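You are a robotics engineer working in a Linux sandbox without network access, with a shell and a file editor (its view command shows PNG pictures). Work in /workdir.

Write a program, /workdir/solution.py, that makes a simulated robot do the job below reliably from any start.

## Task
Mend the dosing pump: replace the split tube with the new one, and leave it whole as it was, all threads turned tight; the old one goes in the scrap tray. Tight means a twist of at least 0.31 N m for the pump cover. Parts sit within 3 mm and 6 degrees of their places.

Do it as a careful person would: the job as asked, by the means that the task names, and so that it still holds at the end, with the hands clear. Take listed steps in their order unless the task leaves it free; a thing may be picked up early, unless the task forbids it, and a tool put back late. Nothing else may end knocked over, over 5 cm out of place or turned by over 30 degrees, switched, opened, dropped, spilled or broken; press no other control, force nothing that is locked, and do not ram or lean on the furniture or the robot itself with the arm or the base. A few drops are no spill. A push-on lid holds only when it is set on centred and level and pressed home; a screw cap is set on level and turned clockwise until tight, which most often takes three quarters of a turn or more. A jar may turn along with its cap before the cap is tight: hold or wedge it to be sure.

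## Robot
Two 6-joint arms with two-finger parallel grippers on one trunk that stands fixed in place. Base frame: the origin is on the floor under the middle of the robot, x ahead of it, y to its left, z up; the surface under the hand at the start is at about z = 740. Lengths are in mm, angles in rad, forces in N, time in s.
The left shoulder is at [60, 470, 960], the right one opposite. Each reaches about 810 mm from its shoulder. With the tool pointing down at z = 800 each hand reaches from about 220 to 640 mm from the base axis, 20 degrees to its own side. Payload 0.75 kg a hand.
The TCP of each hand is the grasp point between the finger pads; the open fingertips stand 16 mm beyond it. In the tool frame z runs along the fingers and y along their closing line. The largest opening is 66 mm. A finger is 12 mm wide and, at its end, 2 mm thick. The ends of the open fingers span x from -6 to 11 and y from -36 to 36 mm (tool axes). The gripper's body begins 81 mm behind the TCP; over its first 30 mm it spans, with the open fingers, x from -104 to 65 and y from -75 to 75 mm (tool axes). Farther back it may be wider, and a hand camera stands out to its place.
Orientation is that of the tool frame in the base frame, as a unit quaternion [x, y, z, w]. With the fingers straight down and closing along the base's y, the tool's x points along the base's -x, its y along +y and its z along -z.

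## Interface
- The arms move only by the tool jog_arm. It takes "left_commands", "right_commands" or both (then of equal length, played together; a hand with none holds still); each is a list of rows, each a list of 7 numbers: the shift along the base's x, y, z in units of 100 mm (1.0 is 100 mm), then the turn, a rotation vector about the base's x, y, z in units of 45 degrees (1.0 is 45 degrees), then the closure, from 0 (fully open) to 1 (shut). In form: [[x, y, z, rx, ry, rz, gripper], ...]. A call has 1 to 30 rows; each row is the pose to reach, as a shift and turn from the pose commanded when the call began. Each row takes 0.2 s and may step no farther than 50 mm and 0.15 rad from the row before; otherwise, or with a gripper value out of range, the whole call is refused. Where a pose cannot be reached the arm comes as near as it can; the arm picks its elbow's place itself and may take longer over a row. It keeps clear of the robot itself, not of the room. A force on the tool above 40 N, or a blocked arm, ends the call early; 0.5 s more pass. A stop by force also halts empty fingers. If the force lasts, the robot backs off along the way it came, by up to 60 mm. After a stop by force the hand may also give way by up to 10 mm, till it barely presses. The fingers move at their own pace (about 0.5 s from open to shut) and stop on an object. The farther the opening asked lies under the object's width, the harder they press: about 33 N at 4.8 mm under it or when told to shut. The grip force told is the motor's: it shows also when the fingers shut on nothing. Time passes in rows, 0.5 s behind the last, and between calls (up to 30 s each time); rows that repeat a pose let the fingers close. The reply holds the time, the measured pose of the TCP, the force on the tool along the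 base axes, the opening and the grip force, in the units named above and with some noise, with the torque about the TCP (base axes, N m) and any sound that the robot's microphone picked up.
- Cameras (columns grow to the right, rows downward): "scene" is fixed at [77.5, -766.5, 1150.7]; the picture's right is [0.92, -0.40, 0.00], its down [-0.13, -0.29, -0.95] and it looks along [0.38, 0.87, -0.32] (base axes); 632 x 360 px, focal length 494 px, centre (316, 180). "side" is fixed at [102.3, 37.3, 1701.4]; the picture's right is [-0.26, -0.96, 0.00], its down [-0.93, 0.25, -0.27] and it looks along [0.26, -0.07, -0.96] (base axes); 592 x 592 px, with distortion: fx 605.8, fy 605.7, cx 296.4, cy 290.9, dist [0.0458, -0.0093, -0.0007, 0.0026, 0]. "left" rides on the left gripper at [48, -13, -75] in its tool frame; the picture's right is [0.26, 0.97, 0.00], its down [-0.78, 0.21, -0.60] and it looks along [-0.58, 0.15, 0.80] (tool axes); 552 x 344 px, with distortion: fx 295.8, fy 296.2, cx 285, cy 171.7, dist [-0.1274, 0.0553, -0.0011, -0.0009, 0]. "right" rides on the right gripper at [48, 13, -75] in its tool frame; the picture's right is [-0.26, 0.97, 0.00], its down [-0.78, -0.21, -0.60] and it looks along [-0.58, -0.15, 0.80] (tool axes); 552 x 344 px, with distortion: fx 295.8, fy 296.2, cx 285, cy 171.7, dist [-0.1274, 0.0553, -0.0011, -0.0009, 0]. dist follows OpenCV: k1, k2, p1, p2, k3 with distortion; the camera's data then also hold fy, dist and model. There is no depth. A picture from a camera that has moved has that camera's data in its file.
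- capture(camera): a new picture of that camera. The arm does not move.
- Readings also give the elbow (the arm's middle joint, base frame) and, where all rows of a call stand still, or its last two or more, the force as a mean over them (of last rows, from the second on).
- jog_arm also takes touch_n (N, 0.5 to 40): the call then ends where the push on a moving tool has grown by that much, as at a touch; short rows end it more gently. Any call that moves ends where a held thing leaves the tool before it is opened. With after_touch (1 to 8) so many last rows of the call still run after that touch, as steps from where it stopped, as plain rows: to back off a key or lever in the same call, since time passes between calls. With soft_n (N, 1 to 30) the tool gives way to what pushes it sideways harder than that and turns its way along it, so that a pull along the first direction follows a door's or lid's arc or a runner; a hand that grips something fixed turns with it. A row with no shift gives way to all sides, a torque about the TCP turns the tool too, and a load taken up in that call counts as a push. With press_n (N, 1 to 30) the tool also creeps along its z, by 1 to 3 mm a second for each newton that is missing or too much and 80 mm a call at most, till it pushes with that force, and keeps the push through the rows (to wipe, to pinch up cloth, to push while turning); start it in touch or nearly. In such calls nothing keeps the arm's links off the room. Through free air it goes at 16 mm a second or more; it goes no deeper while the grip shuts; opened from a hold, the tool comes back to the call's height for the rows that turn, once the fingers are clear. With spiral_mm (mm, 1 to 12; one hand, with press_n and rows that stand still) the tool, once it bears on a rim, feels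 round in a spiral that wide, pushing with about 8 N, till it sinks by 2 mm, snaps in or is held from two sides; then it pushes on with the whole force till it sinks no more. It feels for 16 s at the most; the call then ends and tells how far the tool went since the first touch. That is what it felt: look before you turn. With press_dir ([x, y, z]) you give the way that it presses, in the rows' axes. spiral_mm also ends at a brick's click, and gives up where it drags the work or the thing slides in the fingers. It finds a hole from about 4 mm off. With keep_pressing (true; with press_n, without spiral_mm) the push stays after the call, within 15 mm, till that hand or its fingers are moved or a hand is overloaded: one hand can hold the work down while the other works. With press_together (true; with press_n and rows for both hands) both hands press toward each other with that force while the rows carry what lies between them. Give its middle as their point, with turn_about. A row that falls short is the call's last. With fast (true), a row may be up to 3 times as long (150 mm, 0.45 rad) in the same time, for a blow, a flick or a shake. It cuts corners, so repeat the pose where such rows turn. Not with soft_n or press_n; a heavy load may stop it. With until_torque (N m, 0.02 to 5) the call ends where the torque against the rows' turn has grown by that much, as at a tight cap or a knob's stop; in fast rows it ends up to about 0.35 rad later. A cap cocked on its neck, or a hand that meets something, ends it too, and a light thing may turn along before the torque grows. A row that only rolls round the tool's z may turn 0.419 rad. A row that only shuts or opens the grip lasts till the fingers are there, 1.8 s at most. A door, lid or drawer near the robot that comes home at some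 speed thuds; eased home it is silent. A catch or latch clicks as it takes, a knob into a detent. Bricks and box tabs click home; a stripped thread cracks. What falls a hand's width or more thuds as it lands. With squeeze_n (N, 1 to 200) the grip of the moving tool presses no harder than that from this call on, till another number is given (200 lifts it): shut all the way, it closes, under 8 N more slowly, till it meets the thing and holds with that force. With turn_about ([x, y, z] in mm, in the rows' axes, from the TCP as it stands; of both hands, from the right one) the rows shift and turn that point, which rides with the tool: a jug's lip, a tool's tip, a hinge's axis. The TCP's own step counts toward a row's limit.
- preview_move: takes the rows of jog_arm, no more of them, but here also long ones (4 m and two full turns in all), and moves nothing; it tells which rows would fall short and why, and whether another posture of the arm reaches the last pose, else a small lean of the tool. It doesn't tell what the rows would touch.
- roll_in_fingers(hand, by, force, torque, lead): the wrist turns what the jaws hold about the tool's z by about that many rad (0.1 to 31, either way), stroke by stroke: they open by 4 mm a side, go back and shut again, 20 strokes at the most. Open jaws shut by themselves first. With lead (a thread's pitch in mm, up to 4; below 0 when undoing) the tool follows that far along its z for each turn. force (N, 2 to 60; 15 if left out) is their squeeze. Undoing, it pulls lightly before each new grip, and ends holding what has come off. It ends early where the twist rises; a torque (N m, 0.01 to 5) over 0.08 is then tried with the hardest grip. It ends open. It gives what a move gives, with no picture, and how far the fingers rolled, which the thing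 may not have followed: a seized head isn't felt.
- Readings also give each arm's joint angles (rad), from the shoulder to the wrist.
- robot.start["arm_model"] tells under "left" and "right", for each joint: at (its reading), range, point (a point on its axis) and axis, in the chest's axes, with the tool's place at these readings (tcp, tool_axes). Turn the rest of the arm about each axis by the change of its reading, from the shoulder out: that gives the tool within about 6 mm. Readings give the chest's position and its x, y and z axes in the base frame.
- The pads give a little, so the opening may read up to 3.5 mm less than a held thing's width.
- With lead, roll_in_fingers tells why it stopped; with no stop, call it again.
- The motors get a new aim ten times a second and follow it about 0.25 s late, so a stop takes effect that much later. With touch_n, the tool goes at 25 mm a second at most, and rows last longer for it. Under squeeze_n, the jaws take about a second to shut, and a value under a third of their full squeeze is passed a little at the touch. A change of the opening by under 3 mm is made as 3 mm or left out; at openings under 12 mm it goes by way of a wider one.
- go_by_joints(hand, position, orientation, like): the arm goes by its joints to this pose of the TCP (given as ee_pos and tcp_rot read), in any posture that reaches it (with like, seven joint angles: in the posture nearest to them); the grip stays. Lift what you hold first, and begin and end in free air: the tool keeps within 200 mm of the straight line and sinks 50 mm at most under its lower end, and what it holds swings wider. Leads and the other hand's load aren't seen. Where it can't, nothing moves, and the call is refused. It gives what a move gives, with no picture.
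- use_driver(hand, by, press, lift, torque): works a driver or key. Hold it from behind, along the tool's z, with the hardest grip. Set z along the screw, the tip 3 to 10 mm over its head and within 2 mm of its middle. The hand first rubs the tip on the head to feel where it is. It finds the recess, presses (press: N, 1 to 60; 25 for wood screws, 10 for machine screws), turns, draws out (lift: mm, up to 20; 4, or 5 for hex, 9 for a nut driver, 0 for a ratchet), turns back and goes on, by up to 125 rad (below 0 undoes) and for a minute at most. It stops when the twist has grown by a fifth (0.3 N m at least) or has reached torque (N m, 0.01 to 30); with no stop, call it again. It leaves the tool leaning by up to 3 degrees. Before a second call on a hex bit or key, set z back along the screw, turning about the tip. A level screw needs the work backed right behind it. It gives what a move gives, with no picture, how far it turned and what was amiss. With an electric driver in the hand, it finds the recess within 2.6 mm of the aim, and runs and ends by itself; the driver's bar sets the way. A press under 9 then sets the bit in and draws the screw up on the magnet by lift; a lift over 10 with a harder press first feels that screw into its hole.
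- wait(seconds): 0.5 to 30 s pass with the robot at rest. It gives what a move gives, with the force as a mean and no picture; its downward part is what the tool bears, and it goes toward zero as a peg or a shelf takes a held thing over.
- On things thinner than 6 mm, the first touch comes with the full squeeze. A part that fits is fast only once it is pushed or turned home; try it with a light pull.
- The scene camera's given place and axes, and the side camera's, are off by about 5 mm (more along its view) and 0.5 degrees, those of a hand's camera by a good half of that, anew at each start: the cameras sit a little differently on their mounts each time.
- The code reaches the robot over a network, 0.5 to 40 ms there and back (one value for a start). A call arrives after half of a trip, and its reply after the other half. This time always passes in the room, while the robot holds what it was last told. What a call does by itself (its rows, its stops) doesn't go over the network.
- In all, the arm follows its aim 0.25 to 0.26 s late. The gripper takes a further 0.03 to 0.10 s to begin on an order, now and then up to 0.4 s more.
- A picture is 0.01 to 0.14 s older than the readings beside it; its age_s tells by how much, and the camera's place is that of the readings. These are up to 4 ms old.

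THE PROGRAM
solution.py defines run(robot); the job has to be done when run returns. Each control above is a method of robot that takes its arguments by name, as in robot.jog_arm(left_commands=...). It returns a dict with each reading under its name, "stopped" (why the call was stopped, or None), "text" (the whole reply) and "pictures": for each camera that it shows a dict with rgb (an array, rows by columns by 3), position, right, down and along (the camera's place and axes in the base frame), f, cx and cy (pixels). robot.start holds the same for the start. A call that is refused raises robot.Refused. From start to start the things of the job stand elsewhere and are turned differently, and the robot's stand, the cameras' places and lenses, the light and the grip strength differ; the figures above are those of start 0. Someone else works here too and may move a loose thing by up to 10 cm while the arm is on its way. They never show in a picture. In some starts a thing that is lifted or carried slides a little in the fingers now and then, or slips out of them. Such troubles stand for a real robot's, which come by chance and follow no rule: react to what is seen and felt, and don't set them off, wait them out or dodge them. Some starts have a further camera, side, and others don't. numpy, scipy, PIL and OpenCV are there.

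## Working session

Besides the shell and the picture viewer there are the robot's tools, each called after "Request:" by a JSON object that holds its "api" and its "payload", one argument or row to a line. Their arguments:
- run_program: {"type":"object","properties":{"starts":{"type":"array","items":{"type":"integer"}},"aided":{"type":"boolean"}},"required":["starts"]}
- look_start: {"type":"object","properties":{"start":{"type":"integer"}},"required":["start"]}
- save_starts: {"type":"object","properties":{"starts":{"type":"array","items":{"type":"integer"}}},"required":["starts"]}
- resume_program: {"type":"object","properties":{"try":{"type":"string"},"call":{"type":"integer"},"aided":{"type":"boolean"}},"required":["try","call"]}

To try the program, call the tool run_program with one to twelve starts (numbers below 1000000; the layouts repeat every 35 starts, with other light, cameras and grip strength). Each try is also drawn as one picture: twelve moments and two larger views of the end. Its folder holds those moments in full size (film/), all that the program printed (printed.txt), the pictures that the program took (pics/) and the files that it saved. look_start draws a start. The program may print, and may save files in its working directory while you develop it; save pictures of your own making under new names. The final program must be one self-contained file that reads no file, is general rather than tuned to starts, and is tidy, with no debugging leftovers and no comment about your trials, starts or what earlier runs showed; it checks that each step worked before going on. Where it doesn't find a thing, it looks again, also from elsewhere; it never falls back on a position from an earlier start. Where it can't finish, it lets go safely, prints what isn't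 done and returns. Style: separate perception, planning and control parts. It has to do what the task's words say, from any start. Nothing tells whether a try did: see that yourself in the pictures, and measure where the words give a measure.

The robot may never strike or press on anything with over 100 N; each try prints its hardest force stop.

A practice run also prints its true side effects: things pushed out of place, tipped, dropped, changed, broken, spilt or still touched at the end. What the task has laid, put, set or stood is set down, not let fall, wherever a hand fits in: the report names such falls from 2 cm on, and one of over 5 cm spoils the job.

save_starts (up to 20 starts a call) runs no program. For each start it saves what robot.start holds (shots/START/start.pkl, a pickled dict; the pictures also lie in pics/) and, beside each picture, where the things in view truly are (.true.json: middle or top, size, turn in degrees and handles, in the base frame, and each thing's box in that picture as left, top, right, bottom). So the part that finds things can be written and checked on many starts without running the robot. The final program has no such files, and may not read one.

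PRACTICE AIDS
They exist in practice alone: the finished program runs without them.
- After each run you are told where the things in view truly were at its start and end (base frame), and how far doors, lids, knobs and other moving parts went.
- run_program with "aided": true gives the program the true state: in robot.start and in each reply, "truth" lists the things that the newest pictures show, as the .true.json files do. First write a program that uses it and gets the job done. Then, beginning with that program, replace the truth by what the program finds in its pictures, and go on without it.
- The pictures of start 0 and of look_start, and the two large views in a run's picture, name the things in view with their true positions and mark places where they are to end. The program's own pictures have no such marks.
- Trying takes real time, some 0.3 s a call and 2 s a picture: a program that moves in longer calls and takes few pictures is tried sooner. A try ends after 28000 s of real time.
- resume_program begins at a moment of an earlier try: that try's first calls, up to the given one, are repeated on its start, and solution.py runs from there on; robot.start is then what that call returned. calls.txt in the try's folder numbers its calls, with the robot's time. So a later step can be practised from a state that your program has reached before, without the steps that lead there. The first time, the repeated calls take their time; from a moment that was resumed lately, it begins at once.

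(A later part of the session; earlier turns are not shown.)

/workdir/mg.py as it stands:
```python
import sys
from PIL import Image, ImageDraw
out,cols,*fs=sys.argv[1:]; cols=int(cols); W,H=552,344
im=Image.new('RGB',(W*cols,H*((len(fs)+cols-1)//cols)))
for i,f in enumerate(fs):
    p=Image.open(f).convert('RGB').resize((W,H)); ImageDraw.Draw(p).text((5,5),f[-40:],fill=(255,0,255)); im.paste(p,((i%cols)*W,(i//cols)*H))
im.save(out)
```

```bash
cd /workdir && cat src/3_planning.py src/4_control.py
```

```text
# =============================================================================
# Planning
# =============================================================================

WRIST = 199.7           # from the TCP back to the middle of the wrist
SPAN_LIMIT = 600.0      # from the shoulder to the wrist, with the elbow still bent
ROLL_LIMIT = 2.95
LEAN_LIMIT = 0.85       # keeps the gripper's body off the table

Choice = namedtuple("Choice", "arm hold half_turn")


def wrist_of(tool):
    return tool[:3, 3] - WRIST * tool[:3, 2]


def straight_path(start, goal, turns=0, step=30, angle=0.12):
    """Poses that lead the wrist along a straight line; the tool turns the short way plus some full turns."""
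    (lean, yaw), (last_lean, last_yaw) = (lean_and_yaw(m @ pose(rotation=TOOL_DOWN)) for m in (start, goal))
    way, tipping = wrist_of(goal) - wrist_of(start), length(last_lean - lean)
    turning = wrap(last_yaw - yaw) + 2 * np.pi * turns
    count = int(max((length(way) + WRIST * tipping) / step, (tipping + abs(turning)) / angle)) + 1
    poses = []
    for t in np.linspace(0, 1, count + 1)[1:]:
        tool = aim((0, 0, 0), yaw + t * turning, lean + t * (last_lean - lean))
        poses.append(moved(tool, wrist_of(start) + t * way - wrist_of(tool)))
    return poses


class Kinematics:
    """The joints of one arm."""

    def __init__(self, start, side):
        model = start["arm_model"][side]
        self.used = [index for index, axis in enumerate(model["axis"]) if np.any(axis)]
        self.zero, self.ranges = np.array(model["at"])[self.used], np.array(model["range"])[self.used]
        self.points = np.array(model["point"])[self.used] + start["chest position"]
        self.axes = unit(np.array(model["axis"])[self.used])
        self.tool = pose(np.add(model["tcp"], start["chest position"]),
                         Rotation.from_matrix(np.transpose(model["tool_axes"])).as_matrix())
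        self.shoulder = self.points[1]
        self.outward = np.sign(self.shoulder[1])

    def chain(self, joints):
        """The tool's pose, and each joint's axis with a point on it."""
        m, axes, points = np.eye(4), [], []
        for point, axis, rotation in zip(self.points, self.axes, turn(self.axes * (joints - self.zero)[:, None])):
            axes.append(m[:3, :3] @ axis)
            points.append(apply(m, point))
            m = m @ pose(point - rotation @ point, rotation)
        return m @ self.tool, np.array(axes), np.array(points)

    def forward(self, joints):
        return self.chain(joints)[0]

    def refine(self, goal, joints):
        """The joint angles for a pose near that of the given ones."""
        for _ in range(40):
            tool, axes, points = self.chain(joints)
            error = np.r_[goal[:3, 3] - tool[:3, 3], WRIST * rotvec(goal @ inverse(tool))]
            jacobian = np.c_[np.cross(axes, tool[:3, 3] - points), WRIST * axes].T
            step = np.linalg.solve(jacobian.T @ jacobian + 2 * np.eye(6), jacobian.T @ error)
            joints = joints + step / max(1, np.abs(step).max() / 0.3)
            joints[2] = max(joints[2], 0.24)
            if np.abs(step).max() < 5e-5:
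                break
        return joints

    def follow(self, goal, joints):
        """The joint angles that the short way to a pose would end in if the roll joint had no stop."""
        for waypoint in straight_path(self.forward(joints), goal, step=200, angle=0.8):
            joints = self.refine(waypoint, joints)
        return joints

    def solve(self, goal, joints):
        joints = self.follow(goal, joints)
        return np.r_[joints[:5], wrap(joints[5])]

    def path(self, start, goal, joints):
        """A straight path from a pose with these joint angles; it turns the way that avoids the roll joint's stop."""
        return straight_path(start, goal, round(self.roll_of(self.follow(goal, joints)) / (2 * np.pi)))

    def sag(self, joints):
        """How far the arm's weight bends each joint away from its command."""
        tool, _, points = self.chain(joints)
        outward = unit((wrist_of(tool) - self.shoulder) * (1, 1, 0))
        to_tool, to_wrist = (tool[:3, 3] - points) @ outward, (wrist_of(tool) - points) @ outward
        return -1e-3 * ((0, 0.03, 0.018, 0, 0, 0) * to_wrist + (0, 0.01, 0.01, 0, 0.03, 0) * to_tool
                        + (0, 0, 0, 0, 2, 0))

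    def roll_of(self, joints):
        """The last joint's angle, counted clockwise from above."""
        return joints[5] * np.sign(self.axes[5] @ self.tool[:3, 2])

    def span(self, tool):
        return length(wrist_of(tool) - self.shoulder)

    def within_reach(self, tool, centre=None):
        """The pose, leaning outward about the TCP or another point by as little as lets the arm reach it."""
        axis = unit(np.cross(tool[:3, 3] - self.shoulder, (0, 0, 1)))
        for _ in range(200):
            if self.span(tool) <= SPAN_LIMIT:
                break
            tool = pivoted(tool, 0.004 * axis, tool[:3, 3] if centre is None else centre)
        return tool

    def allows(self, tool):
        tool = self.within_reach(tool)
        joints = self.solve(tool, self.zero)
        margin = np.minimum(joints - self.ranges[:, 0], self.ranges[:, 1] - joints)
        return margin.min() > 0.2 and length(self.forward(joints)[:3, 3] - tool[:3, 3]) < 1


def hand_clearance(scene, part, tool):
    """How near the opened hand comes to the table and to everything but the part."""
    points = apply(tool, hand_points(part.opening))
    return min([points[:, 2].min() - TABLE_Z] + [
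        other.shape.clearance(apply(inverse(m), points))
        for other, m in scene.poses.items() if other is not part and other not in scene.mounted])


def awkwardness(arm, scene, part, tool):
    """A cost for an arm that is stretched or folded, and for a hand that has no room."""
    span = arm.kinematics.span(moved(tool, (0, 0, 30)))
    crowding = max(2 - hand_clearance(scene, part, tool), 0)
    return (max(span - 550, 310 - span, 0) / 30) ** 2 + span / 2000 + 2 * crowding


def headroom(scene, load, points):
    """How far points could sink and still pass safely over the table and the parts under them."""
    room = points[:, 2].min() - (TABLE_Z + 40)
    for part, m in scene.poses.items():
        over = (np.abs(apply(inverse(m), points) - part.middle) < part.size / 2 + 25)[:, :2].all(1)
        if part is not load and over.any():
            room = min(room, points[over, 2].min() - (scene.top_of(part) + 18))
    return room


def plan_transit(arm, scene, goal):
    """The corners of an empty hand's way to a goal: up, over everything known, and down."""
    safe = max(map(scene.top_of, scene.poses), default=TABLE_Z) + 36
    return [at_height(m, safe) for m in (arm.pose, goal) if m[2, 3] < safe - 5] + [goal]


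def plan_carry(arm, scene, goal):
    """The corners of a held part's way to a goal. It keeps low, so that the part cannot fall far."""
    points = np.vstack([hand_points(arm.load.width), apply(arm.load_pose, arm.load.bulk)])
    steps = [arm.pose] + arm.kinematics.path(arm.pose, goal, arm.joints)
    lowest = [step[2, 3] - headroom(scene, arm.load, apply(step, points)) for step in steps]
    legs = np.maximum(lowest[:-1], lowest[1:]).clip(min(arm.pose[2, 3], goal[2, 3]))
    legs = np.minimum(np.maximum.accumulate(legs), np.maximum.accumulate(legs[::-1])[::-1])
    corners = []
    for _, stretch in groupby(range(len(legs)), key=lambda leg: (legs.max() - legs[leg]) // 25):
        stretch = list(stretch)
        corners += [at_height(steps[end], legs[stretch].max()) for end in (stretch[0], stretch[-1] + 1)]
    return corners + [goal]


def plan_hold(arms, scene, part, target=None, former=None):
    """The arm, and the tool's pose in the part's frame, that take a part where it is and bring it to a target.

    The tool may lean about its closing line to gain reach or room, best with the camera on the upper side.
    A twofold part may be taken for its half turn. A former choice stands unless another is clearly better.
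    """
    halves = (0, np.pi) if part.twofold and target is not None and not scene.is_on_pump(part) else (0,)
    options = []
    for arm, half, yaw, lean in product(arms, halves, part.grips, np.radians(np.arange(-25, 50, 5))):
        hold = aim(part.handle, yaw) @ pose(rotation=turn((0, lean, 0)))
        tools = [scene.poses[part] @ lifted(0, half) @ hold] + ([] if target is None else [target @ hold])
        if max(map(arm.kinematics.span, tools)) < SPAN_LIMIT + 15:
            cost = (lean / (0.35 if lean > 0 else 0.18)) ** 2 + sum(awkwardness(arm, scene, part, m) for m in tools)
            cost += half / 2
            cost -= former is not None and arm is former.arm and not half and np.allclose(hold, former.hold)
            options.append((cost, tools, Choice(arm, hold, half)))
    for _, tools, choice in sorted(options, key=lambda option: option[0]):
        if all(map(choice.arm.kinematics.allows, tools)):
            return choice
    raise Setback(f"no hand can move the {part.name}")


def plan_spot(arm, scene, room, radius, spare=0.0):
    """A free place on the near part of the table for a round thing, if possible leaving room for a spare radius."""
    span = length(table_grid(TABLE_Z + 40 + WRIST) - arm.kinematics.shoulder)
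    ahead = TABLE_GRID[..., 0] - scene.poses[SCRAP_TRAY][0, 3]
    allowed = (span > 250) & (span < 550) & (ahead > -112) & (ahead < 15) & (room > 15)
    places, room = TABLE_GRID[allowed][::3], room[allowed][::3]
    if not (room > radius - 6).any():
        return None
    left_over = np.minimum(room, length(places[:, None] - places) - radius).max(1) - spare
    margin = np.minimum(np.minimum(room - radius, np.maximum(left_over, 0)), 25)
    return places[np.argmax(margin - 0.03 * length(places - scene.poses[PUMP][:2, 3]) - 0.03 * ahead[allowed][::3])]


def plan_landing(arm, target):
    """The tool's pose that sets the held part down. One that has swung far round in the fingers lands on its edge."""
    tool = arm.tool_for(target)
    lean = lean_and_yaw(tool @ pose(rotation=TOOL_DOWN))[0]
    tool = pivoted(tool, lean * (LEAN_LIMIT / max(length(lean), LEAN_LIMIT) - 1), tool[:3, 3])
    ground, lowest = (apply(m, arm.load.bulk)[:, 2].min() for m in (target, tool @ arm.load_pose))
    return moved(tool, (0, 0, ground - lowest))


def plan_parking(arm, scene, part, place):
    """A held part's pose at a place, such that the hand keeps toward the robot and the pump and turns little."""
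    options, grip = [], yaw_of(inverse(arm.load_pose) @ pose(rotation=TOOL_DOWN))
    for yaw in np.radians((0, 90, 180, 270)):
        target = upright((*place, TABLE_Z - part.foot), yaw - grip)
        tool = plan_landing(arm, target)
        extent = (apply(tool, GRIPPER_BODY)[:, :2] * (1, arm.kinematics.outward)).max(0).sum()
        twirl = abs(arm.kinematics.roll_of(arm.kinematics.solve(tool, arm.joints)) - arm.rolled)
        cost = awkwardness(arm, scene, part, tool) + extent / 30 + twirl / 3 + 50 * (not arm.kinematics.allows(tool))
        options.append((cost, target))
    return min(options, key=lambda option: option[0])[1]


def plan_offer(arm):
    """The tool's pose that holds the rotor out between the arms, its knob toward the other one, the camera on top."""
    place = pose((370, 0, 1010), turn((arm.kinematics.outward * np.pi / 2, 0, 0)))
    return max((arm.tool_for(place @ lifted(0, yaw)) for yaw in (-np.pi / 2, np.pi / 2)), key=lambda tool: tool[2, 0])


def plan_way_in(part, hold):
    """The poses in the pump's frame that lead a part into its place; it is lined up at the first.

    The tube's block has little room between its guides. It goes in with one end low, slides
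    against the guide on that side, and only then comes level. The cover's thread ends a full
    turn from where it catches; set on slightly ahead, its wing comes straight just before that.
    """
    if part is ROTOR:
        return [lifted(23), lifted(12), lifted(-4)]
    if part is COVER:
        return [lifted(10, -0.06), lifted(0, -0.06)]
    high = np.sign(hold[0, 0])
    tipped = pivoted(lifted(0, 0.03 * high), (0, -0.12 * high, 0), part.handle * (1, 1, 0))
    return [moved(tipped, (0, 0, 14)), moved(tipped, (0, 0, 5.5)), moved(tipped, (-6 * high, 0, 5.5)),
            pose((-4 * high, 0, -1)), lifted(-2)]


def plan_twists(rolled):
    """Turns to either side and back that stay clear of the roll joint's stop."""
    return np.sign(rolled) * np.array([0.55, max(-0.3, min(abs(rolled) - ROLL_LIMIT, 0)), 0])


def plan_wing_grip(arm, cover, direction):
    """The tool's pose on the cover's wing that leaves the wrist the longest turn (1: to undo)."""
    tools = [arm.kinematics.within_reach(cover @ aim(COVER.handle, yaw)) for yaw in COVER.grips]
    rolls = [arm.kinematics.roll_of(arm.kinematics.solve(tool, arm.kinematics.zero)) for tool in tools]
    return tools[np.argmax([direction * roll if abs(roll) < ROLL_LIMIT else -np.inf for roll in rolls])]


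def plan_undo_stroke(wound, stroke):
    """How far to undo the cover in one grip, given how far it is wound on and how far the wrist goes.

    A loose cover that is let go catches its thread again and then jams if turned further back.
    So the last stroke leads from well inside the thread to beyond its end.
    """
    if wound < 0.2:
        return 0.0
    return wound + 0.6 if stroke > wound + 0.6 else min(stroke, wound - 1.2)


def plan_views(arms, near):
    """Arms and tool poses that look down on the table, those with the best view of a point first."""
    spots = [np.array(spot) for spot in product((230, 330, 430), range(-480, 481, 120))]
    spots.sort(key=lambda spot: length((spot + (90, 0) - near[:2]) * (1.5, 1)))
    views = []
    for x, y in spots:
        arm = min(arms, key=lambda arm: arm.kinematics.span(aim((x, y, 1000))))
        if 250 < arm.kinematics.span(aim((x, y, 1000))) - 60:
            views.append((arm, arm.kinematics.within_reach(aim((x, y, 1000)))))
    return views


# =============================================================================
# Control
# =============================================================================

# How far a joint's command can lead the joint before its friction gives way.
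PLAY = np.array([3.5, 12.5, 7.5, 1.5, 1.5, 5.0]) / 1000
STIFFNESS = 1.7         # N for each mm that the command lies below the hand
FRICTION = 8.0          # N: an upward force beyond this is more than the joints' friction
ROWS_PER_CALL = 26


class Link:
    """The robot and its latest readings."""

    def __init__(self, robot):
        self.robot, self.readings = robot, dict(robot.start)

    def call(self, name, **arguments):
        try:
            reply = getattr(self.robot, name)(**arguments)
        except self.robot.Refused as refusal:
            raise Setback(f"the robot refused a call ({refusal})") from refusal
        self.readings.update(reply)
        return reply


class Arm:
    """One arm with its gripper and camera.

    The joints sag and stick, so moves are planned on the joints' commands with both allowed for.
    """

    def __init__(self, link, side):
        self.link, self.side = link, side
        self.kinematics = Kinematics(link.readings, side)
        self.reading_errors = np.zeros(6)
        self.closure = 0.0
        self.load = self.load_pose = None
        self.assume_command(np.zeros(6))
        data = link.readings["pictures"][side]
        axes = Rotation.from_matrix(np.transpose([data["right"], data["down"], data["along"]]))
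        nominal = inverse(self.pose) @ pose(data["position"], axes.as_matrix())
        self.mount = calibrate_mount(data, nominal, self.opening)

    # ---- readings

    def reading(self, name):
        return self.link.readings[f"{self.side}_{name}"]

    @property
    def joints(self):
        return np.array(self.reading("joint angles"))[self.kinematics.used]

    @property
    def opening(self):
        return self.reading("width")

    @property
    def pose(self):
        read = pose(self.reading("ee_pos"), Rotation.from_quat(self.reading("tcp_rot")).as_matrix())
        forward = self.kinematics.forward
        return forward(self.joints + self.reading_errors) @ inverse(forward(self.joints)) @ read

    @property
    def rolled(self):
        return self.kinematics.roll_of(self.joints)

    @property
    def push(self):
        """The force with which the hand bears down, friction included."""
        return self.reading("ft_force")[2]

    @property
    def twist(self):
        """The torque against a clockwise roll, friction included."""
        return -self.pose[:3, 2] @ self.reading("moment")

    def look(self):
        data = self.link.call("capture", camera=self.side)["pictures"][self.side]
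        tool = inverse(self.mount)
        fingers = placed_fingers(BLADES, tool, self.opening) + placed_fingers(KNUCKLES, tool, self.opening)
        return Picture(data, self.pose @ self.mount, fingers)

    def level(self, seen, height):
        """Corrects the joints' readings by a thing that stands level at a known height.

        Returns what that does to the poses seen from here.
        """
        before = self.pose
        _, axes, points = self.kinematics.chain(self.joints + self.reading_errors)
        jacobian = np.c_[axes[:, :2], np.cross(axes, seen[:3, 3] - points)[:, 2]].T
        error = np.r_[-lean_and_yaw(seen)[0][:2], height - seen[2, 3]] + jacobian @ self.reading_errors
        gain = np.square((0, 0.01, 0.01, 0.03, 0.03, 0))[:, None] * jacobian.T
        noise = np.diag(np.square((0.002, 0.002, 1.5)))
        self.reading_errors = gain @ np.linalg.solve(jacobian @ gain + noise, error)
        return self.pose @ inverse(before)

    # ---- commands

    def assume_command(self, slack):
        """Reckons the commanded pose from the readings and from how far the command leads each joint."""
        self.slack = slack
        self.command = self.kinematics.forward(self.joints + self.kinematics.sag(self.joints) + slack)

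    def commanded_joints(self):
        return self.kinematics.refine(self.command, self.joints)

    def strain(self):
        return self.commanded_joints() - self.joints - self.kinematics.sag(self.joints)

    def send(self, commands, rest=1, **options):
        """Plays commanded poses, the last one some rows longer; returns why it stopped early, if it did."""
        commands = commands + commands[-1:] * rest
        for first in range(0, len(commands), ROWS_PER_CALL):
            batch, strain = commands[first:first + ROWS_PER_CALL], self.strain()
            rows = [np.r_[(m[:3, 3] - self.command[:3, 3]) / 100, rotvec(m @ inverse(self.command)) / (np.pi / 4),
                          self.closure].tolist() for m in batch]
            stopped = self.link.call("jog_arm", **{f"{self.side}_commands": rows}, **options)["stopped"]
            if stopped:
                self.assume_command(np.zeros(6))
            else:
                self.command = batch[-1]
                self.slack = np.clip(self.slack + self.strain() - strain, -PLAY, PLAY)
            if self.load and self.opening < self.load.width / 2:
                lost, self.load = self.load, None
                raise Slip(lost, self.pose @ self.load_pose)
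            if stopped:
                return stopped
        return None

    def go(self, goal, **options):
        """One move to a pose, which ends within a few millimetres of it."""
        kinematics, joints = self.kinematics, self.joints
        actual = joints + self.reading_errors
        change = kinematics.solve(goal @ inverse(self.pose) @ kinematics.forward(actual), actual) - actual
        taut = self.commanded_joints() + np.where(np.abs(change) > 0.0009, np.sign(change) * PLAY - self.slack, 0)
        start = kinematics.forward(taut)
        end = kinematics.forward(taut + change + kinematics.sag(joints + change) - kinematics.sag(joints))
        return self.send([start] + kinematics.path(start, end, taut), **options)

    def travel(self, goal):
        """A move through free air."""
        if length(goal[:3, 3] - self.pose[:3, 3]) + 80 * length(rotvec(goal @ inverse(self.pose))) < 5:
            return
        stopped = self.go(self.kinematics.within_reach(goal))
        self.assume_command(self.slack)
        if stopped:
            raise Setback(f"the {self.side} arm was {stopped}")
        if self.load and self.push < -1.7 * FRICTION:
            raise Setback(f"the {self.load.name} is held fast")

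    def rise(self, height):
        self.travel(moved(self.pose, (0, 0, height)))

    def settle(self, goal, tolerance, tries=5):
        """Repeats the move till the readings agree with the goal, or the hand bears on something."""
        goal = self.kinematics.within_reach(goal)
        for _ in range(tries):
            shift, angle = goal[:3, 3] - self.pose[:3, 3], rotvec(goal @ inverse(self.pose))
            if max(length(shift[:2]), abs(shift[2]) / 2, 80 * length(angle)) < tolerance:
                return
            if self.go(goal):
                raise Setback(f"the {self.side} hand met something")
            if self.push > 1.5 * FRICTION:
                return self.relax()

    def press(self, force):
        """Bears down with about a force."""
        for _ in range(4):
            if self.push > force - 3 or self.send([moved(self.command, (0, 0, (self.push - force) / STIFFNESS))]):
                return

    def relax(self, force=0.0):
        """Eases the push on whatever the hand bears on, down to about a force."""
        for _ in range(3):
            if self.push > force + FRICTION / 2:
                self.send([moved(self.command, (0, 0, (self.push - force) / STIFFNESS))])

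    def wiggle(self, centre):
        """Rocks and twists the tool about a point, which frees a held thing that binds."""
        self.send([pivoted(self.command, (0.05 * np.cos(t), 0.05 * np.sin(t), 0.07 * np.sin(1.5 * t)), centre)
                   for t in np.linspace(0, 4 * np.pi, 19)] + [self.command])

    def lower(self, height):
        """Goes straight down till it bears on something, which is expected with the TCP at a height.

        The joints' friction can feel like a touch, so an early one counts only if the hand is held up.
        """
        for _ in range(6):
            before = self.pose[2, 3]
            self.go(moved(self.pose, (0, 0, -7)))
            if self.pose[2, 3] > before - 2.5:
                self.relax()
                break
            depths = np.arange(5, max(self.pose[2, 3] - height + 30, 10), 5)
            self.send([moved(self.command, (0, 0, -depth)) for depth in depths], touch_n=6)
            if self.pose[2, 3] < height + 7:
                break

    def roll(self, angle, pitch=0.0, step=0.14, **options):
        """Turns the tool about its own axis, counter-clockwise from above, along a thread of that pitch."""
        angles = np.linspace(0, angle, int(abs(angle) / step) + 2)[1:]
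        return self.send([self.command @ lifted(-pitch * a / (2 * np.pi), -a) for a in angles], **options)

    def open(self, width=FULL_OPENING):
        self.load = None
        if abs(self.opening - width) > 2:
            self.closure = 1 - width / FULL_OPENING
            self.send([self.command], rest=3)

    def close_on(self, part, part_pose):
        """Shuts the fingers; tells whether they hold the part."""
        self.closure = 1.0
        self.send([self.command], rest=4)
        if abs(self.opening - part.width) < 3:
            self.load, self.load_pose = part, part.clamped(inverse(self.pose) @ part_pose)
        return self.load is part

    def assume_load_level(self):
        """Pressed on something level, a held thing pivots in the fingers and lies flat."""
        load, closing = self.pose @ self.load_pose, self.pose[:3, 1]
        flat_load = pivoted(load, -closing * (lean_and_yaw(load)[0] @ closing), apply(load, self.load.middle))
        self.load_pose = inverse(self.pose) @ flat_load

    def tool_for(self, load_target):
        return load_target @ inverse(self.load_pose)
```

```bash
cd /workdir && cat src/0_geometry.py; cat dev.py; echo ------; cat exp/x8.py; echo -----; cat exp/y1.py; echo ----; cat ov.py
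```

```text
"""Mend the dosing pump: replace its split tube with the new one.

The cover is unscrewed and set aside with the rotor, the split tube goes into
the scrap tray, and new tube, rotor and cover go back into the pump.

The parts are found in the hand cameras' pictures by their colours and outlines.
The arms are soft, so every close move is corrected by a new picture.

Lengths are in mm and angles in rad; a pose is a 4 x 4 matrix in the base frame.
"""
from collections import namedtuple
from contextlib import suppress
from itertools import groupby, product

import cv2
import numpy as np
from scipy.ndimage import binary_propagation, maximum_filter
from scipy.spatial import ConvexHull
from scipy.spatial.transform import Rotation


class Setback(Exception):
    """A step did not work out."""


class Slip(Setback):
    """A part left the fingers at about a pose."""

    def __init__(self, part, last_pose):
        super().__init__(f"the {part.name} slipped out of the fingers")
        self.part, self.last_pose = part, last_pose


# =============================================================================
# Geometry
# =============================================================================

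TOOL_DOWN = np.diag([-1.0, 1.0, -1.0])


def pose(position=(0, 0, 0), rotation=None):
    m = np.eye(4)
    m[:3, 3] = position
    if rotation is not None:
        m[:3, :3] = rotation
    return m


def turn(vector):
    return Rotation.from_rotvec(vector).as_matrix()


def rotvec(m):
    return Rotation.from_matrix(m[:3, :3]).as_rotvec()


def upright(position, yaw=0.0):
    return pose(position, turn((0, 0, yaw)))


def lifted(height, yaw=0.0):
    return upright((0, 0, height), yaw)


def moved(m, shift):
    return pose(m[:3, 3] + shift, m[:3, :3])


def at_height(m, height):
    return moved(m, (0, 0, height - m[2, 3]))


def pivoted(m, vector, centre):
    """The pose m turned by a rotation vector about a point."""
    rotation = turn(vector)
    return pose(centre - rotation @ centre, rotation) @ m


def inverse(m):
    return pose(-m[:3, :3].T @ m[:3, 3], m[:3, :3].T)


def rigid(m):
    """The pose without the rounding errors that build up in long products."""
    return pose(m[:3, 3], turn(rotvec(m)))


def apply(m, points):
    return np.asarray(points) @ m[:3, :3].T + m[:3, 3]


def length(v):
    return np.linalg.norm(v, axis=-1)


def unit(v):
    return np.asarray(v, float) / length(v)[..., None]


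def wrap(angle):
    return (angle + np.pi) % (2 * np.pi) - np.pi


def lean_and_yaw(m):
    """Splits a rotation into a turn about the vertical and a lean that follows it."""
    axis = np.cross((0, 0, 1), m[:3, 2])
    lean = axis / max(length(axis), 1e-9) * np.arctan2(length(axis), m[2, 2])
    level = turn(-lean) @ m[:3, :3]
    return lean, np.arctan2(level[1, 0], level[0, 0])


def tilt_of(m):
    return length(lean_and_yaw(m)[0])


def yaw_of(m):
    return lean_and_yaw(m)[1]


def facing(m, like):
    """The pose m or its half turn, whichever points more like another pose."""
    return m if m[:3, 0] @ like[:3, 0] > 0 else m @ lifted(0, np.pi)


def aim(position, yaw=0.0, lean=(0, 0, 0)):
    """A pose of the tool with the fingers pointing down."""
    return pose(position, turn(lean) @ turn((0, 0, yaw)) @ TOOL_DOWN)


def box(x, y, z, rounding=0.0):
    signs = np.array(list(product((-1, 1), repeat=3)))
    bevel = unit(list(product((0, 1), repeat=3))[1:]) - 1
    corners = np.array(list(product(x, y, z)), float)
    return np.unique((corners[:, None] + rounding * signs[:, None] * bevel).reshape(-1, 3), axis=0)


def prism(radius, z, sides, centre=(0, 0)):
    angles = (np.arange(sides) + 0.5) * 2 * np.pi / sides
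    return np.array([(centre[0] + radius * np.cos(a), centre[1] + radius * np.sin(a), h)
                     for h in z for a in angles])


def hose(path, radius):
    """The straight pieces of a round hose along a level path."""
    steps = unit(np.diff(path, axis=0))
    side = unit(np.cross(np.vstack([steps[:1], steps[:-1] + steps[1:], steps[-1:]]), (0, 0, 1)))
    angles = np.linspace(0, 2 * np.pi, 12, endpoint=False)[:, None]
    rings = [point + radius * (np.cos(angles) * s + np.sin(angles) * (0, 0, 1))
             for point, s in zip(path, side)]
    return [np.vstack(pair) for pair in zip(rings, rings[1:])]


def curved_wall(radii, z, degrees, pieces):
    angles = np.radians(np.linspace(*degrees, pieces + 1))
    return [np.array([(r * np.cos(a), r * np.sin(a), h) for a in pair for r in radii for h in z])
            for pair in zip(angles, angles[1:])]


class Shape:
    """A body made of convex solids, each given as (material, corner points).

    A glossy face mirrors its surroundings when the cosine of the view on it is below gloss; it then counts as unseen.
    """

    def __init__(self, solids, gloss=0.0):
        self.gloss = gloss
        self.materials = np.array([material for material, _ in solids])
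        self.points = np.vstack([points for _, points in solids])
        self.centres = np.array([points.mean(0) for _, points in solids])
        self.radii = [length(points - points.mean(0)).max() for _, points in solids]
        self.faces, edges = [], []
        for index, (_, points) in enumerate(solids):
            hull = ConvexHull(points)
            self.faces.append(np.unique(hull.equations.round(5), axis=0))
            normal = hull.equations[:, :3]
            for face, corner in product(range(len(normal)), range(3)):
                other = hull.neighbors[face, corner]
                if other > face and normal[face] @ normal[other] < 0.99999:
                    ends = points[np.delete(hull.simplices[face], corner)]
                    edges.append((ends, normal[[face, other]], index))
        self.edge_ends, self.edge_normals, self.edge_solid = map(np.array, zip(*edges))

    def cast(self, origin, rays):
        """How far along each ray the body is met, and in which material."""
        depth, material = np.full(len(rays), np.inf), np.zeros(len(rays), int)
        squares = (rays * rays).sum(1)
        for faces, centre, radius, stuff in zip(self.faces, self.centres - origin, self.radii, self.materials):
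            near = np.flatnonzero((rays @ centre) ** 2 >= (centre @ centre - radius ** 2) * squares)
            if len(near):
                slope = rays[near] @ faces[:, :3].T
                reach = -(faces[:, :3] @ origin + faces[:, 3]) / np.where(np.abs(slope) < 1e-12, 1e-12, slope)
                entry = np.arange(len(near)), np.where(slope < 0, reach, -np.inf).argmax(1)
                enter = reach[entry].clip(0)
                hit = (enter < np.where(slope >= 0, reach, np.inf).min(1)) & (enter < depth[near])
                hit &= slope[entry] ** 2 >= self.gloss ** 2 * squares[near]
                depth[near[hit]], material[near[hit]] = enter[hit], stuff
        return depth, material

    def clearance(self, points):
        """About how near the nearest of the points comes to the body."""
        return min((points @ faces[:, :3].T + faces[:, 3]).max(1).min() for faces in self.faces)


# ======================= dev only =======================
import pickle, time, traceback
np.set_printoptions(suppress=True,precision=2,linewidth=200)
import builtins
OUT=[]
def print(*a):
    OUT.append(' '.join(str(x) for x in a))
    if OUT[-1].startswith(('Setback','Not done','END','Traceback')): builtins.print(OUT[-1][-600:])
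TRUTH={}; LOG=[]; MOVES=[]; FITS=[]; N=[0]; SEEN=[{}]; JOB=[None]; T0=time.time()
NAMES={PACK:'detergent pack',PUMP:'dosing pump',SCRAP_TRAY:'scrap tray',OLD_TUBE:'split tube',NEW_TUBE:'new tube',ROTOR:'pump rotor',COVER:'pump cover'}
def true_pose(part,T):
    t=T.get(NAMES[part])
    if not t: return None
    dz,dy={PACK:(83,0),PUMP:(18,15),SCRAP_TRAY:(-15,0),OLD_TUBE:(-15,27.1),NEW_TUBE:(-15,27.1),ROTOR:(-18,0),COVER:(-42.5,0)}[part]
    return upright(np.add(t['centre'],(0,0,dz)),np.radians(t['yaw']))@pose((0,dy,0))
def say(m):
    l,y=lean_and_yaw(m); return '(%.1f %.1f %.1f|%.1f %.1f %.1f)'%(*m[:3,3],*np.degrees([l[0],l[1],y]))
def saytool(m): return say(m@pose(rotation=TOOL_DOWN))
def tsay(part):
    t=SEEN[0].get(NAMES[part]); 
    return 'T'+say(true_pose(part,SEEN[0])).split('|')[0].replace('.0','')+'|t%d y%d)'%(t['tilt'],t['yaw']) if t else 'T-'
def trel(part):
    a,b=true_pose(PUMP,TRUTH),true_pose(part,TRUTH)
    if a is None or b is None: return ''
    r=inverse(a)@b; return 'T(%.0f %.0f %.0f|t%d y%.0f)'%(*r[:3,3],TRUTH[NAMES[part]]['tilt'],np.degrees(yaw_of(r)))
def wrapm(cls,name):
    def deco(f):
        old=getattr(cls,name); setattr(cls,name,lambda self,*a,**k:f(old,self,*a,**k)); return f
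    return deco
@wrapm(Link,'call')
def _(old,self,name,**k):
    r=old(self,name,**k); N[0]+=1
    if name=='capture':
        SEEN[0]={t['name']:t for t in r.get('truth',[]) if 'centre' in t}; TRUTH.update(SEEN[0])
    extra=[l for l in r['text'].split('\n') if l and not l.startswith(('left_','right_','chest','time_s','left joints','right joints','stopped','picture','truth','stops so far'))]
    if r.get('stopped'): print(f'[{N[0]}] STOP',r['stopped'][:60] if 'as much as was asked' in r['stopped'] and N[0]>70 else r['stopped'][:400])
    if extra and name!='capture': print(f'[{N[0]}] TEXT',extra)
    return r
@wrapm(Arm,'look')
def _(old,self):
    p=old(self); p.n=N[0]; j=JOB[0]
    LOG.append(dict(n=N[0],side=self.side,camera=p.camera,mount=self.mount,opening=self.opening,truth=SEEN[0],poses={k.name:v for k,v in j.scene.poses.items()},mounted=[k.name for k in j.scene.mounted],load=self.load and self.load.name,joints=self.joints,errors=self.reading_errors,data={k:v for k,v in self.link.readings['pictures'][self.side].items() if k!='rgb'}))
    return p
@wrapm(Arm,'send')
def _(old,self,commands,rest=1,**k):
    a=(self.side,self.commanded_joints(),self.joints,self.slack.copy())
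    try: return old(self,commands,rest,**k)
    finally: MOVES.append(a+(self.commanded_joints(),self.joints,self.link.readings['stopped'],len(commands),self.load and self.load.name,N[0],self.reading('ft_force'),self.reading('moment'),self.kinematics.sag(self.joints)-self.kinematics.sag(a[2])))
def show(arm,tag):
    print(f'[{N[0]}] {tag} {arm.side[0]}',saytool(arm.pose),'s%d'%arm.kinematics.span(arm.pose),'F',*np.round(arm.reading('ft_force')).astype(int),'M',*arm.reading('moment'),'tw%.2f'%arm.twist,'w',arm.opening)
@wrapm(Arm,'settle')
def _(old,self,goal,tol,tries=5):
    n=N[0]; old(self,goal,tol,tries); g=self.kinematics.within_reach(goal)
    print('   settle',N[0]-n,'tol',tol,(g[:3,3]-self.pose[:3,3]).round(1),np.degrees(length(rotvec(g@inverse(self.pose)))).round(1))
for _n in ('close_on','roll','lower','press'):
    @wrapm(Arm,_n)
    def _(old,self,*a,_n=_n,**k):
        r=old(self,*a,**k); show(self,_n); return r
@wrapm(Arm,'level')
def _(old,self,seen,h):
    r=old(self,seen,h); print('   level',self.side,(self.reading_errors*1000).round()); return r
@wrapm(Scene,'fit')
def _(old,self,picture,part,guess,search,frame=None):
    f=old(self,picture,part,guess,search,frame); FITS.append((picture.n,part.name,guess,search and tuple(search),frame,tuple(f)))
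    if search is HUNG: print('      hung %.2f/%d c%.2f'%(f.share,f.edges,f.colour),say(inverse(self.poses[PUMP])@f.pose))
    return f
VERBOSE=[True]
@wrapm(Job,'offset_in_pump')
def _(old,self,part):
    VERBOSE[0]=False; n=len(FITS)
    try: r=old(self,part)
    finally: VERBOSE[0]=True
    print(f'[{N[0]}] rel {part.name}',say(r),trel(part),*['%.2f'%f[5][2] for f in FITS[n:]],'F',*np.round(self.arm.reading('ft_force')).astype(int)); return r
@wrapm(Scene,'hangs_on_rotor')
def _(old,self,*a):
    r=old(self,*a); print('   hangs',r,'rotor',say(self.in_pump(ROTOR)),trel(ROTOR),'tube',trel(OLD_TUBE)); return r
@wrapm(Scene,'fits_anywhere')
def _(old,self,picture,part):
    v=VERBOSE[0]; VERBOSE[0]=False; r=old(self,picture,part); VERBOSE[0]=v
    if part is not PACK: print(f'   anywhere{picture.n} {part.name}',*['%.2f/%d c%.2f %s'%(f.share,f.edges,f.colour,say(f.pose)) for f in sorted(r,key=lambda f:-f.share)[:2]],tsay(part))
    return r
@wrapm(Scene,'accept')
def _(old,self,part,fits,**k):
    r=old(self,part,fits,**k)
    if (VERBOSE[0] or not r) and (r or part is not PACK): print(f'   fit{N[0]} {part.name}',*['%.2f/%d c%.2f'%(f.share,f.edges,f.colour) for f in fits[:3]],say(self.poses[part]) if r else 'NOT SEEN',tsay(part))
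    return r
_spot=plan_spot
def plan_spot(arm,scene,room,*a):
    r=_spot(arm,scene,room,*a); print('   spot',r,r is not None and 'room %.0f'%room[np.unravel_index(length(TABLE_GRID-r).argmin(),room.shape)]); return r
_plan=plan_hold
def plan_hold(arms,scene,part,target,former):
    c=_plan(arms,scene,part,target,former); arm,hold,h=c; print('   plan',part.name,arm.side,saytool(hold),'half' if h else '',[int(arm.kinematics.span(p@hold)) for p in (scene.poses[part]@lifted(0,h),target) if p is not None]); return c
_carry=plan_carry
def plan_carry(arm,scene,goal):
    r=_carry(arm,scene,goal); print('   carry',*[m[:3,3].round().astype(int) for m in [arm.pose]+r]); return r
def run(robot):
    try:
        JOB[0]=Job(robot); print('mounts',[a.mount[:3,3] for a in JOB[0].arms]); JOB[0].run()
    except Exception: print(traceback.format_exc())
    finally:
        pickle.dump(dict(log=LOG,moves=MOVES,fits=FITS),open('log.pkl','wb')); print('END',N[0],'calls',JOB[0].arms[0].link.readings['time_s'],'s; cpu',round(time.process_time()),*[p.name+trel(p) for p in (NEW_TUBE,ROTOR)])
        open('dev.txt','w').write('\n'.join(OUT)+'\n')
------
exec(open('/workdir/exp/res.py').read())
@guarded
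def run(robot):
    class Fake: pass
    f=Fake(); f.start=pickle.load(open('/workdir/shots/199/start.pkl','rb'))
    j=JOB[0]=Job(f); link=j.arms[0].link; link.robot=robot; link.readings.update(robot.start)
    for a in j.arms:
        a.assume_command(np.zeros(6)); a.closure=1-a.opening/66
    j.arm=j.arms[0]; sc=j.scene; sc.mounted=[]
    sc.poses={PUMP:upright((409,77,807),np.radians(-97)),OLD_TUBE:upright((409,77,809),np.radians(-100)),COVER:upright((303,383,721),np.radians(91)),
              SCRAP_TRAY:upright((410,-72,745),np.radians(-91)),NEW_TUBE:upright((422,256,745),np.radians(62)),ROTOR:upright((405,195,830),np.radians(-97))}
    for name,step in [("rotor out",j.remove_rotor),("scrap",j.scrap_old_tube),("new tube",lambda:j.install(NEW_TUBE)),("rotor",j.fit_rotor),("cover",j.close_cover)]:
        if not j.attempt(step): builtins.print('Not done',name); break
        builtins.print('Done',name)
    j.rest(j.arm)
-----
exec(open('/workdir/exp/res.py').read())
ENDS={494:228,545:224,552:231,535:225,496:234}
def boot(robot,start,mounted):
    class Fake: pass
    f=Fake(); f.start=pickle.load(open(f'/workdir/shots/{start}/start.pkl','rb'))
    j=JOB[0]=Job(f); link=j.arms[0].link; link.robot=robot; link.readings.update(robot.start)
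    for a in j.arms:
        a.assume_command(np.zeros(6)); a.closure=1-a.opening/66
    j.scene.mounted=mounted
    return j
def ty(j,look=True):
    if look: j.arm.look()
    r=inverse(true_pose(PUMP,TRUTH))@true_pose(COVER,TRUTH)
    return '%.0f/z%.0f'%(np.degrees(yaw_of(r)),r[2,3])
LINE=[]
@wrapm(Job,'turn_cover')
def _(old,self,angle,**k):
    a=ty(self); r=old(self,angle,**k); LINE.append('turn %s>%s%s w%.0f'%(a,ty(self),'S tw%.2f'%self.arm.twist if r else '',np.degrees(self.wound))); return r
@wrapm(Job,'pull_tight')
def _(old,self,f):
    n=N[0]; r=old(self,f); LINE.append('tight n%d fr%.2f tw%.2f %s'%(N[0]-n,f,self.arm.twist,ty(self))); return r
@wrapm(Job,'install')
def _(old,self,p):
    old(self,p); LINE.append('| set %s seen %.1f'%(ty(self,False),np.degrees(yaw_of(self.scene.in_pump(COVER)))))
@guarded
def run(robot):
    start=ENDS[min(ENDS,key=lambda t:abs(t-robot.start['time_s']))]
    j=boot(robot,start,[NEW_TUBE,ROTOR,COVER]); poses=j.scene.poses
    j.locate(PUMP, near=np.array([430, 0]))
    for arm in sorted(j.arms, key=lambda arm: arm is not j.arm):
        j.use(arm); x, y, _ = poses[PUMP][:3, 3]
        j.view_pump(inverse(poses[PUMP]) @ aim((x - 70, y + 95 * arm.kinematics.outward, 980)))
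    for k in range(6):
        LINE.clear(); j.wound=THREAD_TURN; j.scene.unmount(COVER)
        j.attempt(j.close_cover)
        j.view_cover(-1)
        builtins.print(start,*LINE,'END',ty(j,False),'seen %.1f'%np.degrees(yaw_of(j.scene.in_pump(COVER))),sep='; ')
----
import sys,glob,json,pickle,time,numpy as np
from PIL import Image
from prog import *
def say(m):
    l,y=lean_and_yaw(m); return '(%.1f %.1f %.1f|%.1f %.1f %.1f)'%(*m[:3,3],*np.degrees([l[0],l[1],y]))
def load(f):
    d=json.load(open(f[:-4]+'.json')); d['rgb']=np.array(Image.open(f).convert('RGB'))
    cam=pose(d['position'],Rotation.from_matrix(np.transpose([d['right'],d['down'],d['along']])).as_matrix())
    return Picture(d,cam,[])
if __name__=='__main__':
  for n in (222,228,231,247,252,256,260,279,284,300,304):
    p=load(f'runs/073_start230/pics/{n}_right.png'); sc=Scene(); sc.mounted=[]
    t=time.time(); fits=sorted(sc.fits_fallen(p,OVERTURNED,YAWS[:20:5]),key=lambda f:-f.share)
    print(n,'%.1fs'%(time.time()-t),len(fits),*['%.2f/%d c%.2f r%d %s'%(f.share,f.edges,f.colour,shows_rollers(p,f.pose),say(f.pose)) for f in fits[:2]])
```

```bash
cd /workdir && cat exp/res.py; sed -n 195,280p runs/073_start230/calls.txt | cut -c1-150; cat runs/073_start230/printed.txt; python3 ov.py
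```

```text
def resumed(robot,run,n,start,load=None):
    class Fake: pass
    f=Fake(); f.start=pickle.load(open(f'/workdir/shots/{start}/start.pkl','rb'))
    j=JOB[0]=Job(f); link=j.arms[0].link; link.robot=robot; link.readings.update(robot.start); N[0]=n
    log=pickle.load(open(f'/workdir/runs/{run}/log.pkl','rb'))['log']; e=min((x for x in log if x['n']>n),key=lambda x:x['n'])
    P={p.name:p for p in NAMES}
    j.scene.poses={P[k]:v for k,v in e['poses'].items()}; j.scene.mounted=[P[k] for k in e['mounted']]
    for a in j.arms:
        x=[x for x in log if x['side']==a.side and x['n']<=n]
        if x: a.reading_errors=x[-1]['errors']
        a.assume_command(np.zeros(6)); a.closure=1-a.opening/66
        if a.side==e['side']: j.arm=a
    return j
def guarded(f):
    def run(robot):
        try: f(robot)
        except Exception: print(traceback.format_exc())
        finally:
            pickle.dump(dict(log=LOG,moves=MOVES,fits=FITS),open('log.pkl','wb')); open('dev.txt','w').write('\n'.join(OUT)+'\n')
    return run
195 282.3 s capture
196 283.9 s jog_arm
197 285.3 s jog_arm
198 285.3 s capture
199 286.5 s jog_arm
200 287.6 s jog_arm
201 288.8 s jog_arm
202 289.9 s jog_arm
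203 291.1 s jog_arm
204 292.8 s jog_arm
205 294.4 s jog_arm
206 297.5 s jog_arm
207 299.1 s jog_arm
208 300.4 s jog_arm
209 302.4 s jog_arm
210 303.9 s jog_arm
211 308.3 s jog_arm
212 309.4 s jog_arm
213 309.5 s capture
214 311.2 s jog_arm
215 315.5 s jog_arm
216 316.9 s jog_arm
217 316.9 s capture
218 320.5 s jog_arm
219 322.4 s jog_arm
220 324.2 s jog_arm
221 324.2 s capture
222 325.9 s jog_arm
223 327.2 s jog_arm
224 328.4 s jog_arm
225 328.4 s capture
226 332.0 s jog_arm
227 333.4 s jog_arm
228 334.3 s jog_arm
229 335.2 s jog_arm
230 336.2 s jog_arm
231 337.9 s jog_arm
232 339.5 s jog_arm
233 340.8 s jog_arm
234 343.2 s jog_arm
235 345.1 s jog_arm
236 349.1 s jog_arm
237 350.4 s jog_arm
238 350.5 s capture
239 352.1 s jog_arm
240 355.5 s jog_arm
241 357.2 s jog_arm
242 357.3 s capture
243 358.9 s jog_arm
244 360.3 s jog_arm
245 361.4 s jog_arm
246 362.6 s jog_arm
247 362.6 s capture
248 363.8 s jog_arm
249 364.9 s jog_arm
250 365.9 s jog_arm
251 367.6 s jog_arm
252 369.2 s jog_arm
253 370.5 s jog_arm
254 372.4 s jog_arm
255 374.4 s jog_arm
256 377.5 s jog_arm
257 378.7 s jog_arm
258 378.7 s capture
259 380.4 s jog_arm
260 383.8 s jog_arm
261 385.5 s jog_arm
262 385.5 s capture
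263 387.2 s jog_arm
264 388.5 s jog_arm
265 389.7 s jog_arm
266 389.7 s capture
267 390.9 s jog_arm
268 392.1 s jog_arm
269 393.0 s jog_arm
270 394.7 s jog_arm
271 396.3 s jog_arm
272 397.6 s jog_arm
273 399.6 s jog_arm
274 403.7 s jog_arm
Done: find the parts.
Done: take the cover off.
Done: take the rotor out.
Done: put the split tube in the scrap tray.
Done: fit the new tube.
Setback: the rotor slipped out of the fingers.
Setback: the fingers missed the rotor.
Setback: the fingers missed the rotor.
Setback: the fingers missed the rotor.
Not done: fit the rotor.
Not done: screw the cover on tight.
222 2.1s 130 0.57/60 c0.46 r0 (349.5 -399.8 733.1|4.7 0.8 90.1) 0.56/59 c0.50 r0 (350.4 -404.0 732.0|1.5 0.1 0.2)
228 3.1s 128 0.71/157 c0.65 r0 (410.3 -419.8 741.0|3.8 0.4 -97.1) 0.70/163 c0.64 r0 (410.8 -419.9 740.3|2.6 -1.4 88.0)
231 4.0s 130 0.59/233 c0.53 r0 (407.1 -422.4 739.2|3.8 -0.8 127.7) 0.59/220 c0.55 r0 (406.9 -422.3 739.2|4.3 0.1 78.2)
247 1.6s 88 0.57/56 c0.45 r0 (370.0 -421.6 731.8|3.9 1.1 -116.9) 0.57/51 c0.55 r0 (369.8 -421.0 731.7|4.3 1.6 -161.8)
252 2.7s 114 0.77/151 c0.64 r0 (404.9 -429.3 740.1|2.9 1.2 -159.9) 0.76/152 c0.64 r0 (404.9 -429.1 740.2|3.3 1.1 -160.2)
256 3.1s 115 0.86/149 c0.73 r1 (431.7 -434.4 747.7|3.7 0.0 26.1) 0.85/151 c0.73 r1 (432.0 -434.2 747.4|3.7 -0.5 -153.8)
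260 4.1s 127 0.78/226 c0.56 r1 (428.4 -433.2 745.7|3.1 0.8 25.9) 0.78/225 c0.57 r1 (428.5 -433.1 745.7|3.3 0.8 -154.1)
279 3.1s 119 0.77/173 c0.70 r1 (434.6 -426.8 746.1|4.8 0.7 -152.5) 0.77/171 c0.72 r1 (434.3 -426.6 745.9|5.2 1.9 26.9)
284 2.9s 88 0.69/246 c0.66 r1 (430.5 -432.2 744.4|5.0 -1.2 25.5) 0.69/241 c0.66 r1 (429.7 -432.4 744.7|3.9 1.7 -153.4)
300 3.2s 129 0.75/173 c0.70 r1 (432.9 -428.6 745.4|6.8 0.3 -171.9) 0.74/172 c0.69 r1 (433.0 -428.6 745.4|6.7 0.2 7.8)
304 4.0s 125 0.65/251 c0.60 r1 (428.5 -434.1 744.6|4.7 0.4 4.4) 0.65/251 c0.61 r1 (428.7 -434.2 744.6|4.7 -0.2 5.4)
```

```bash
cd /workdir && python3 mg.py v/ov.png 3 $(for n in 222 228 231 247 252 256 260 279 284; do echo runs/073_start230/pics/${n}_right.png; done)
```

```text
(no output)
```

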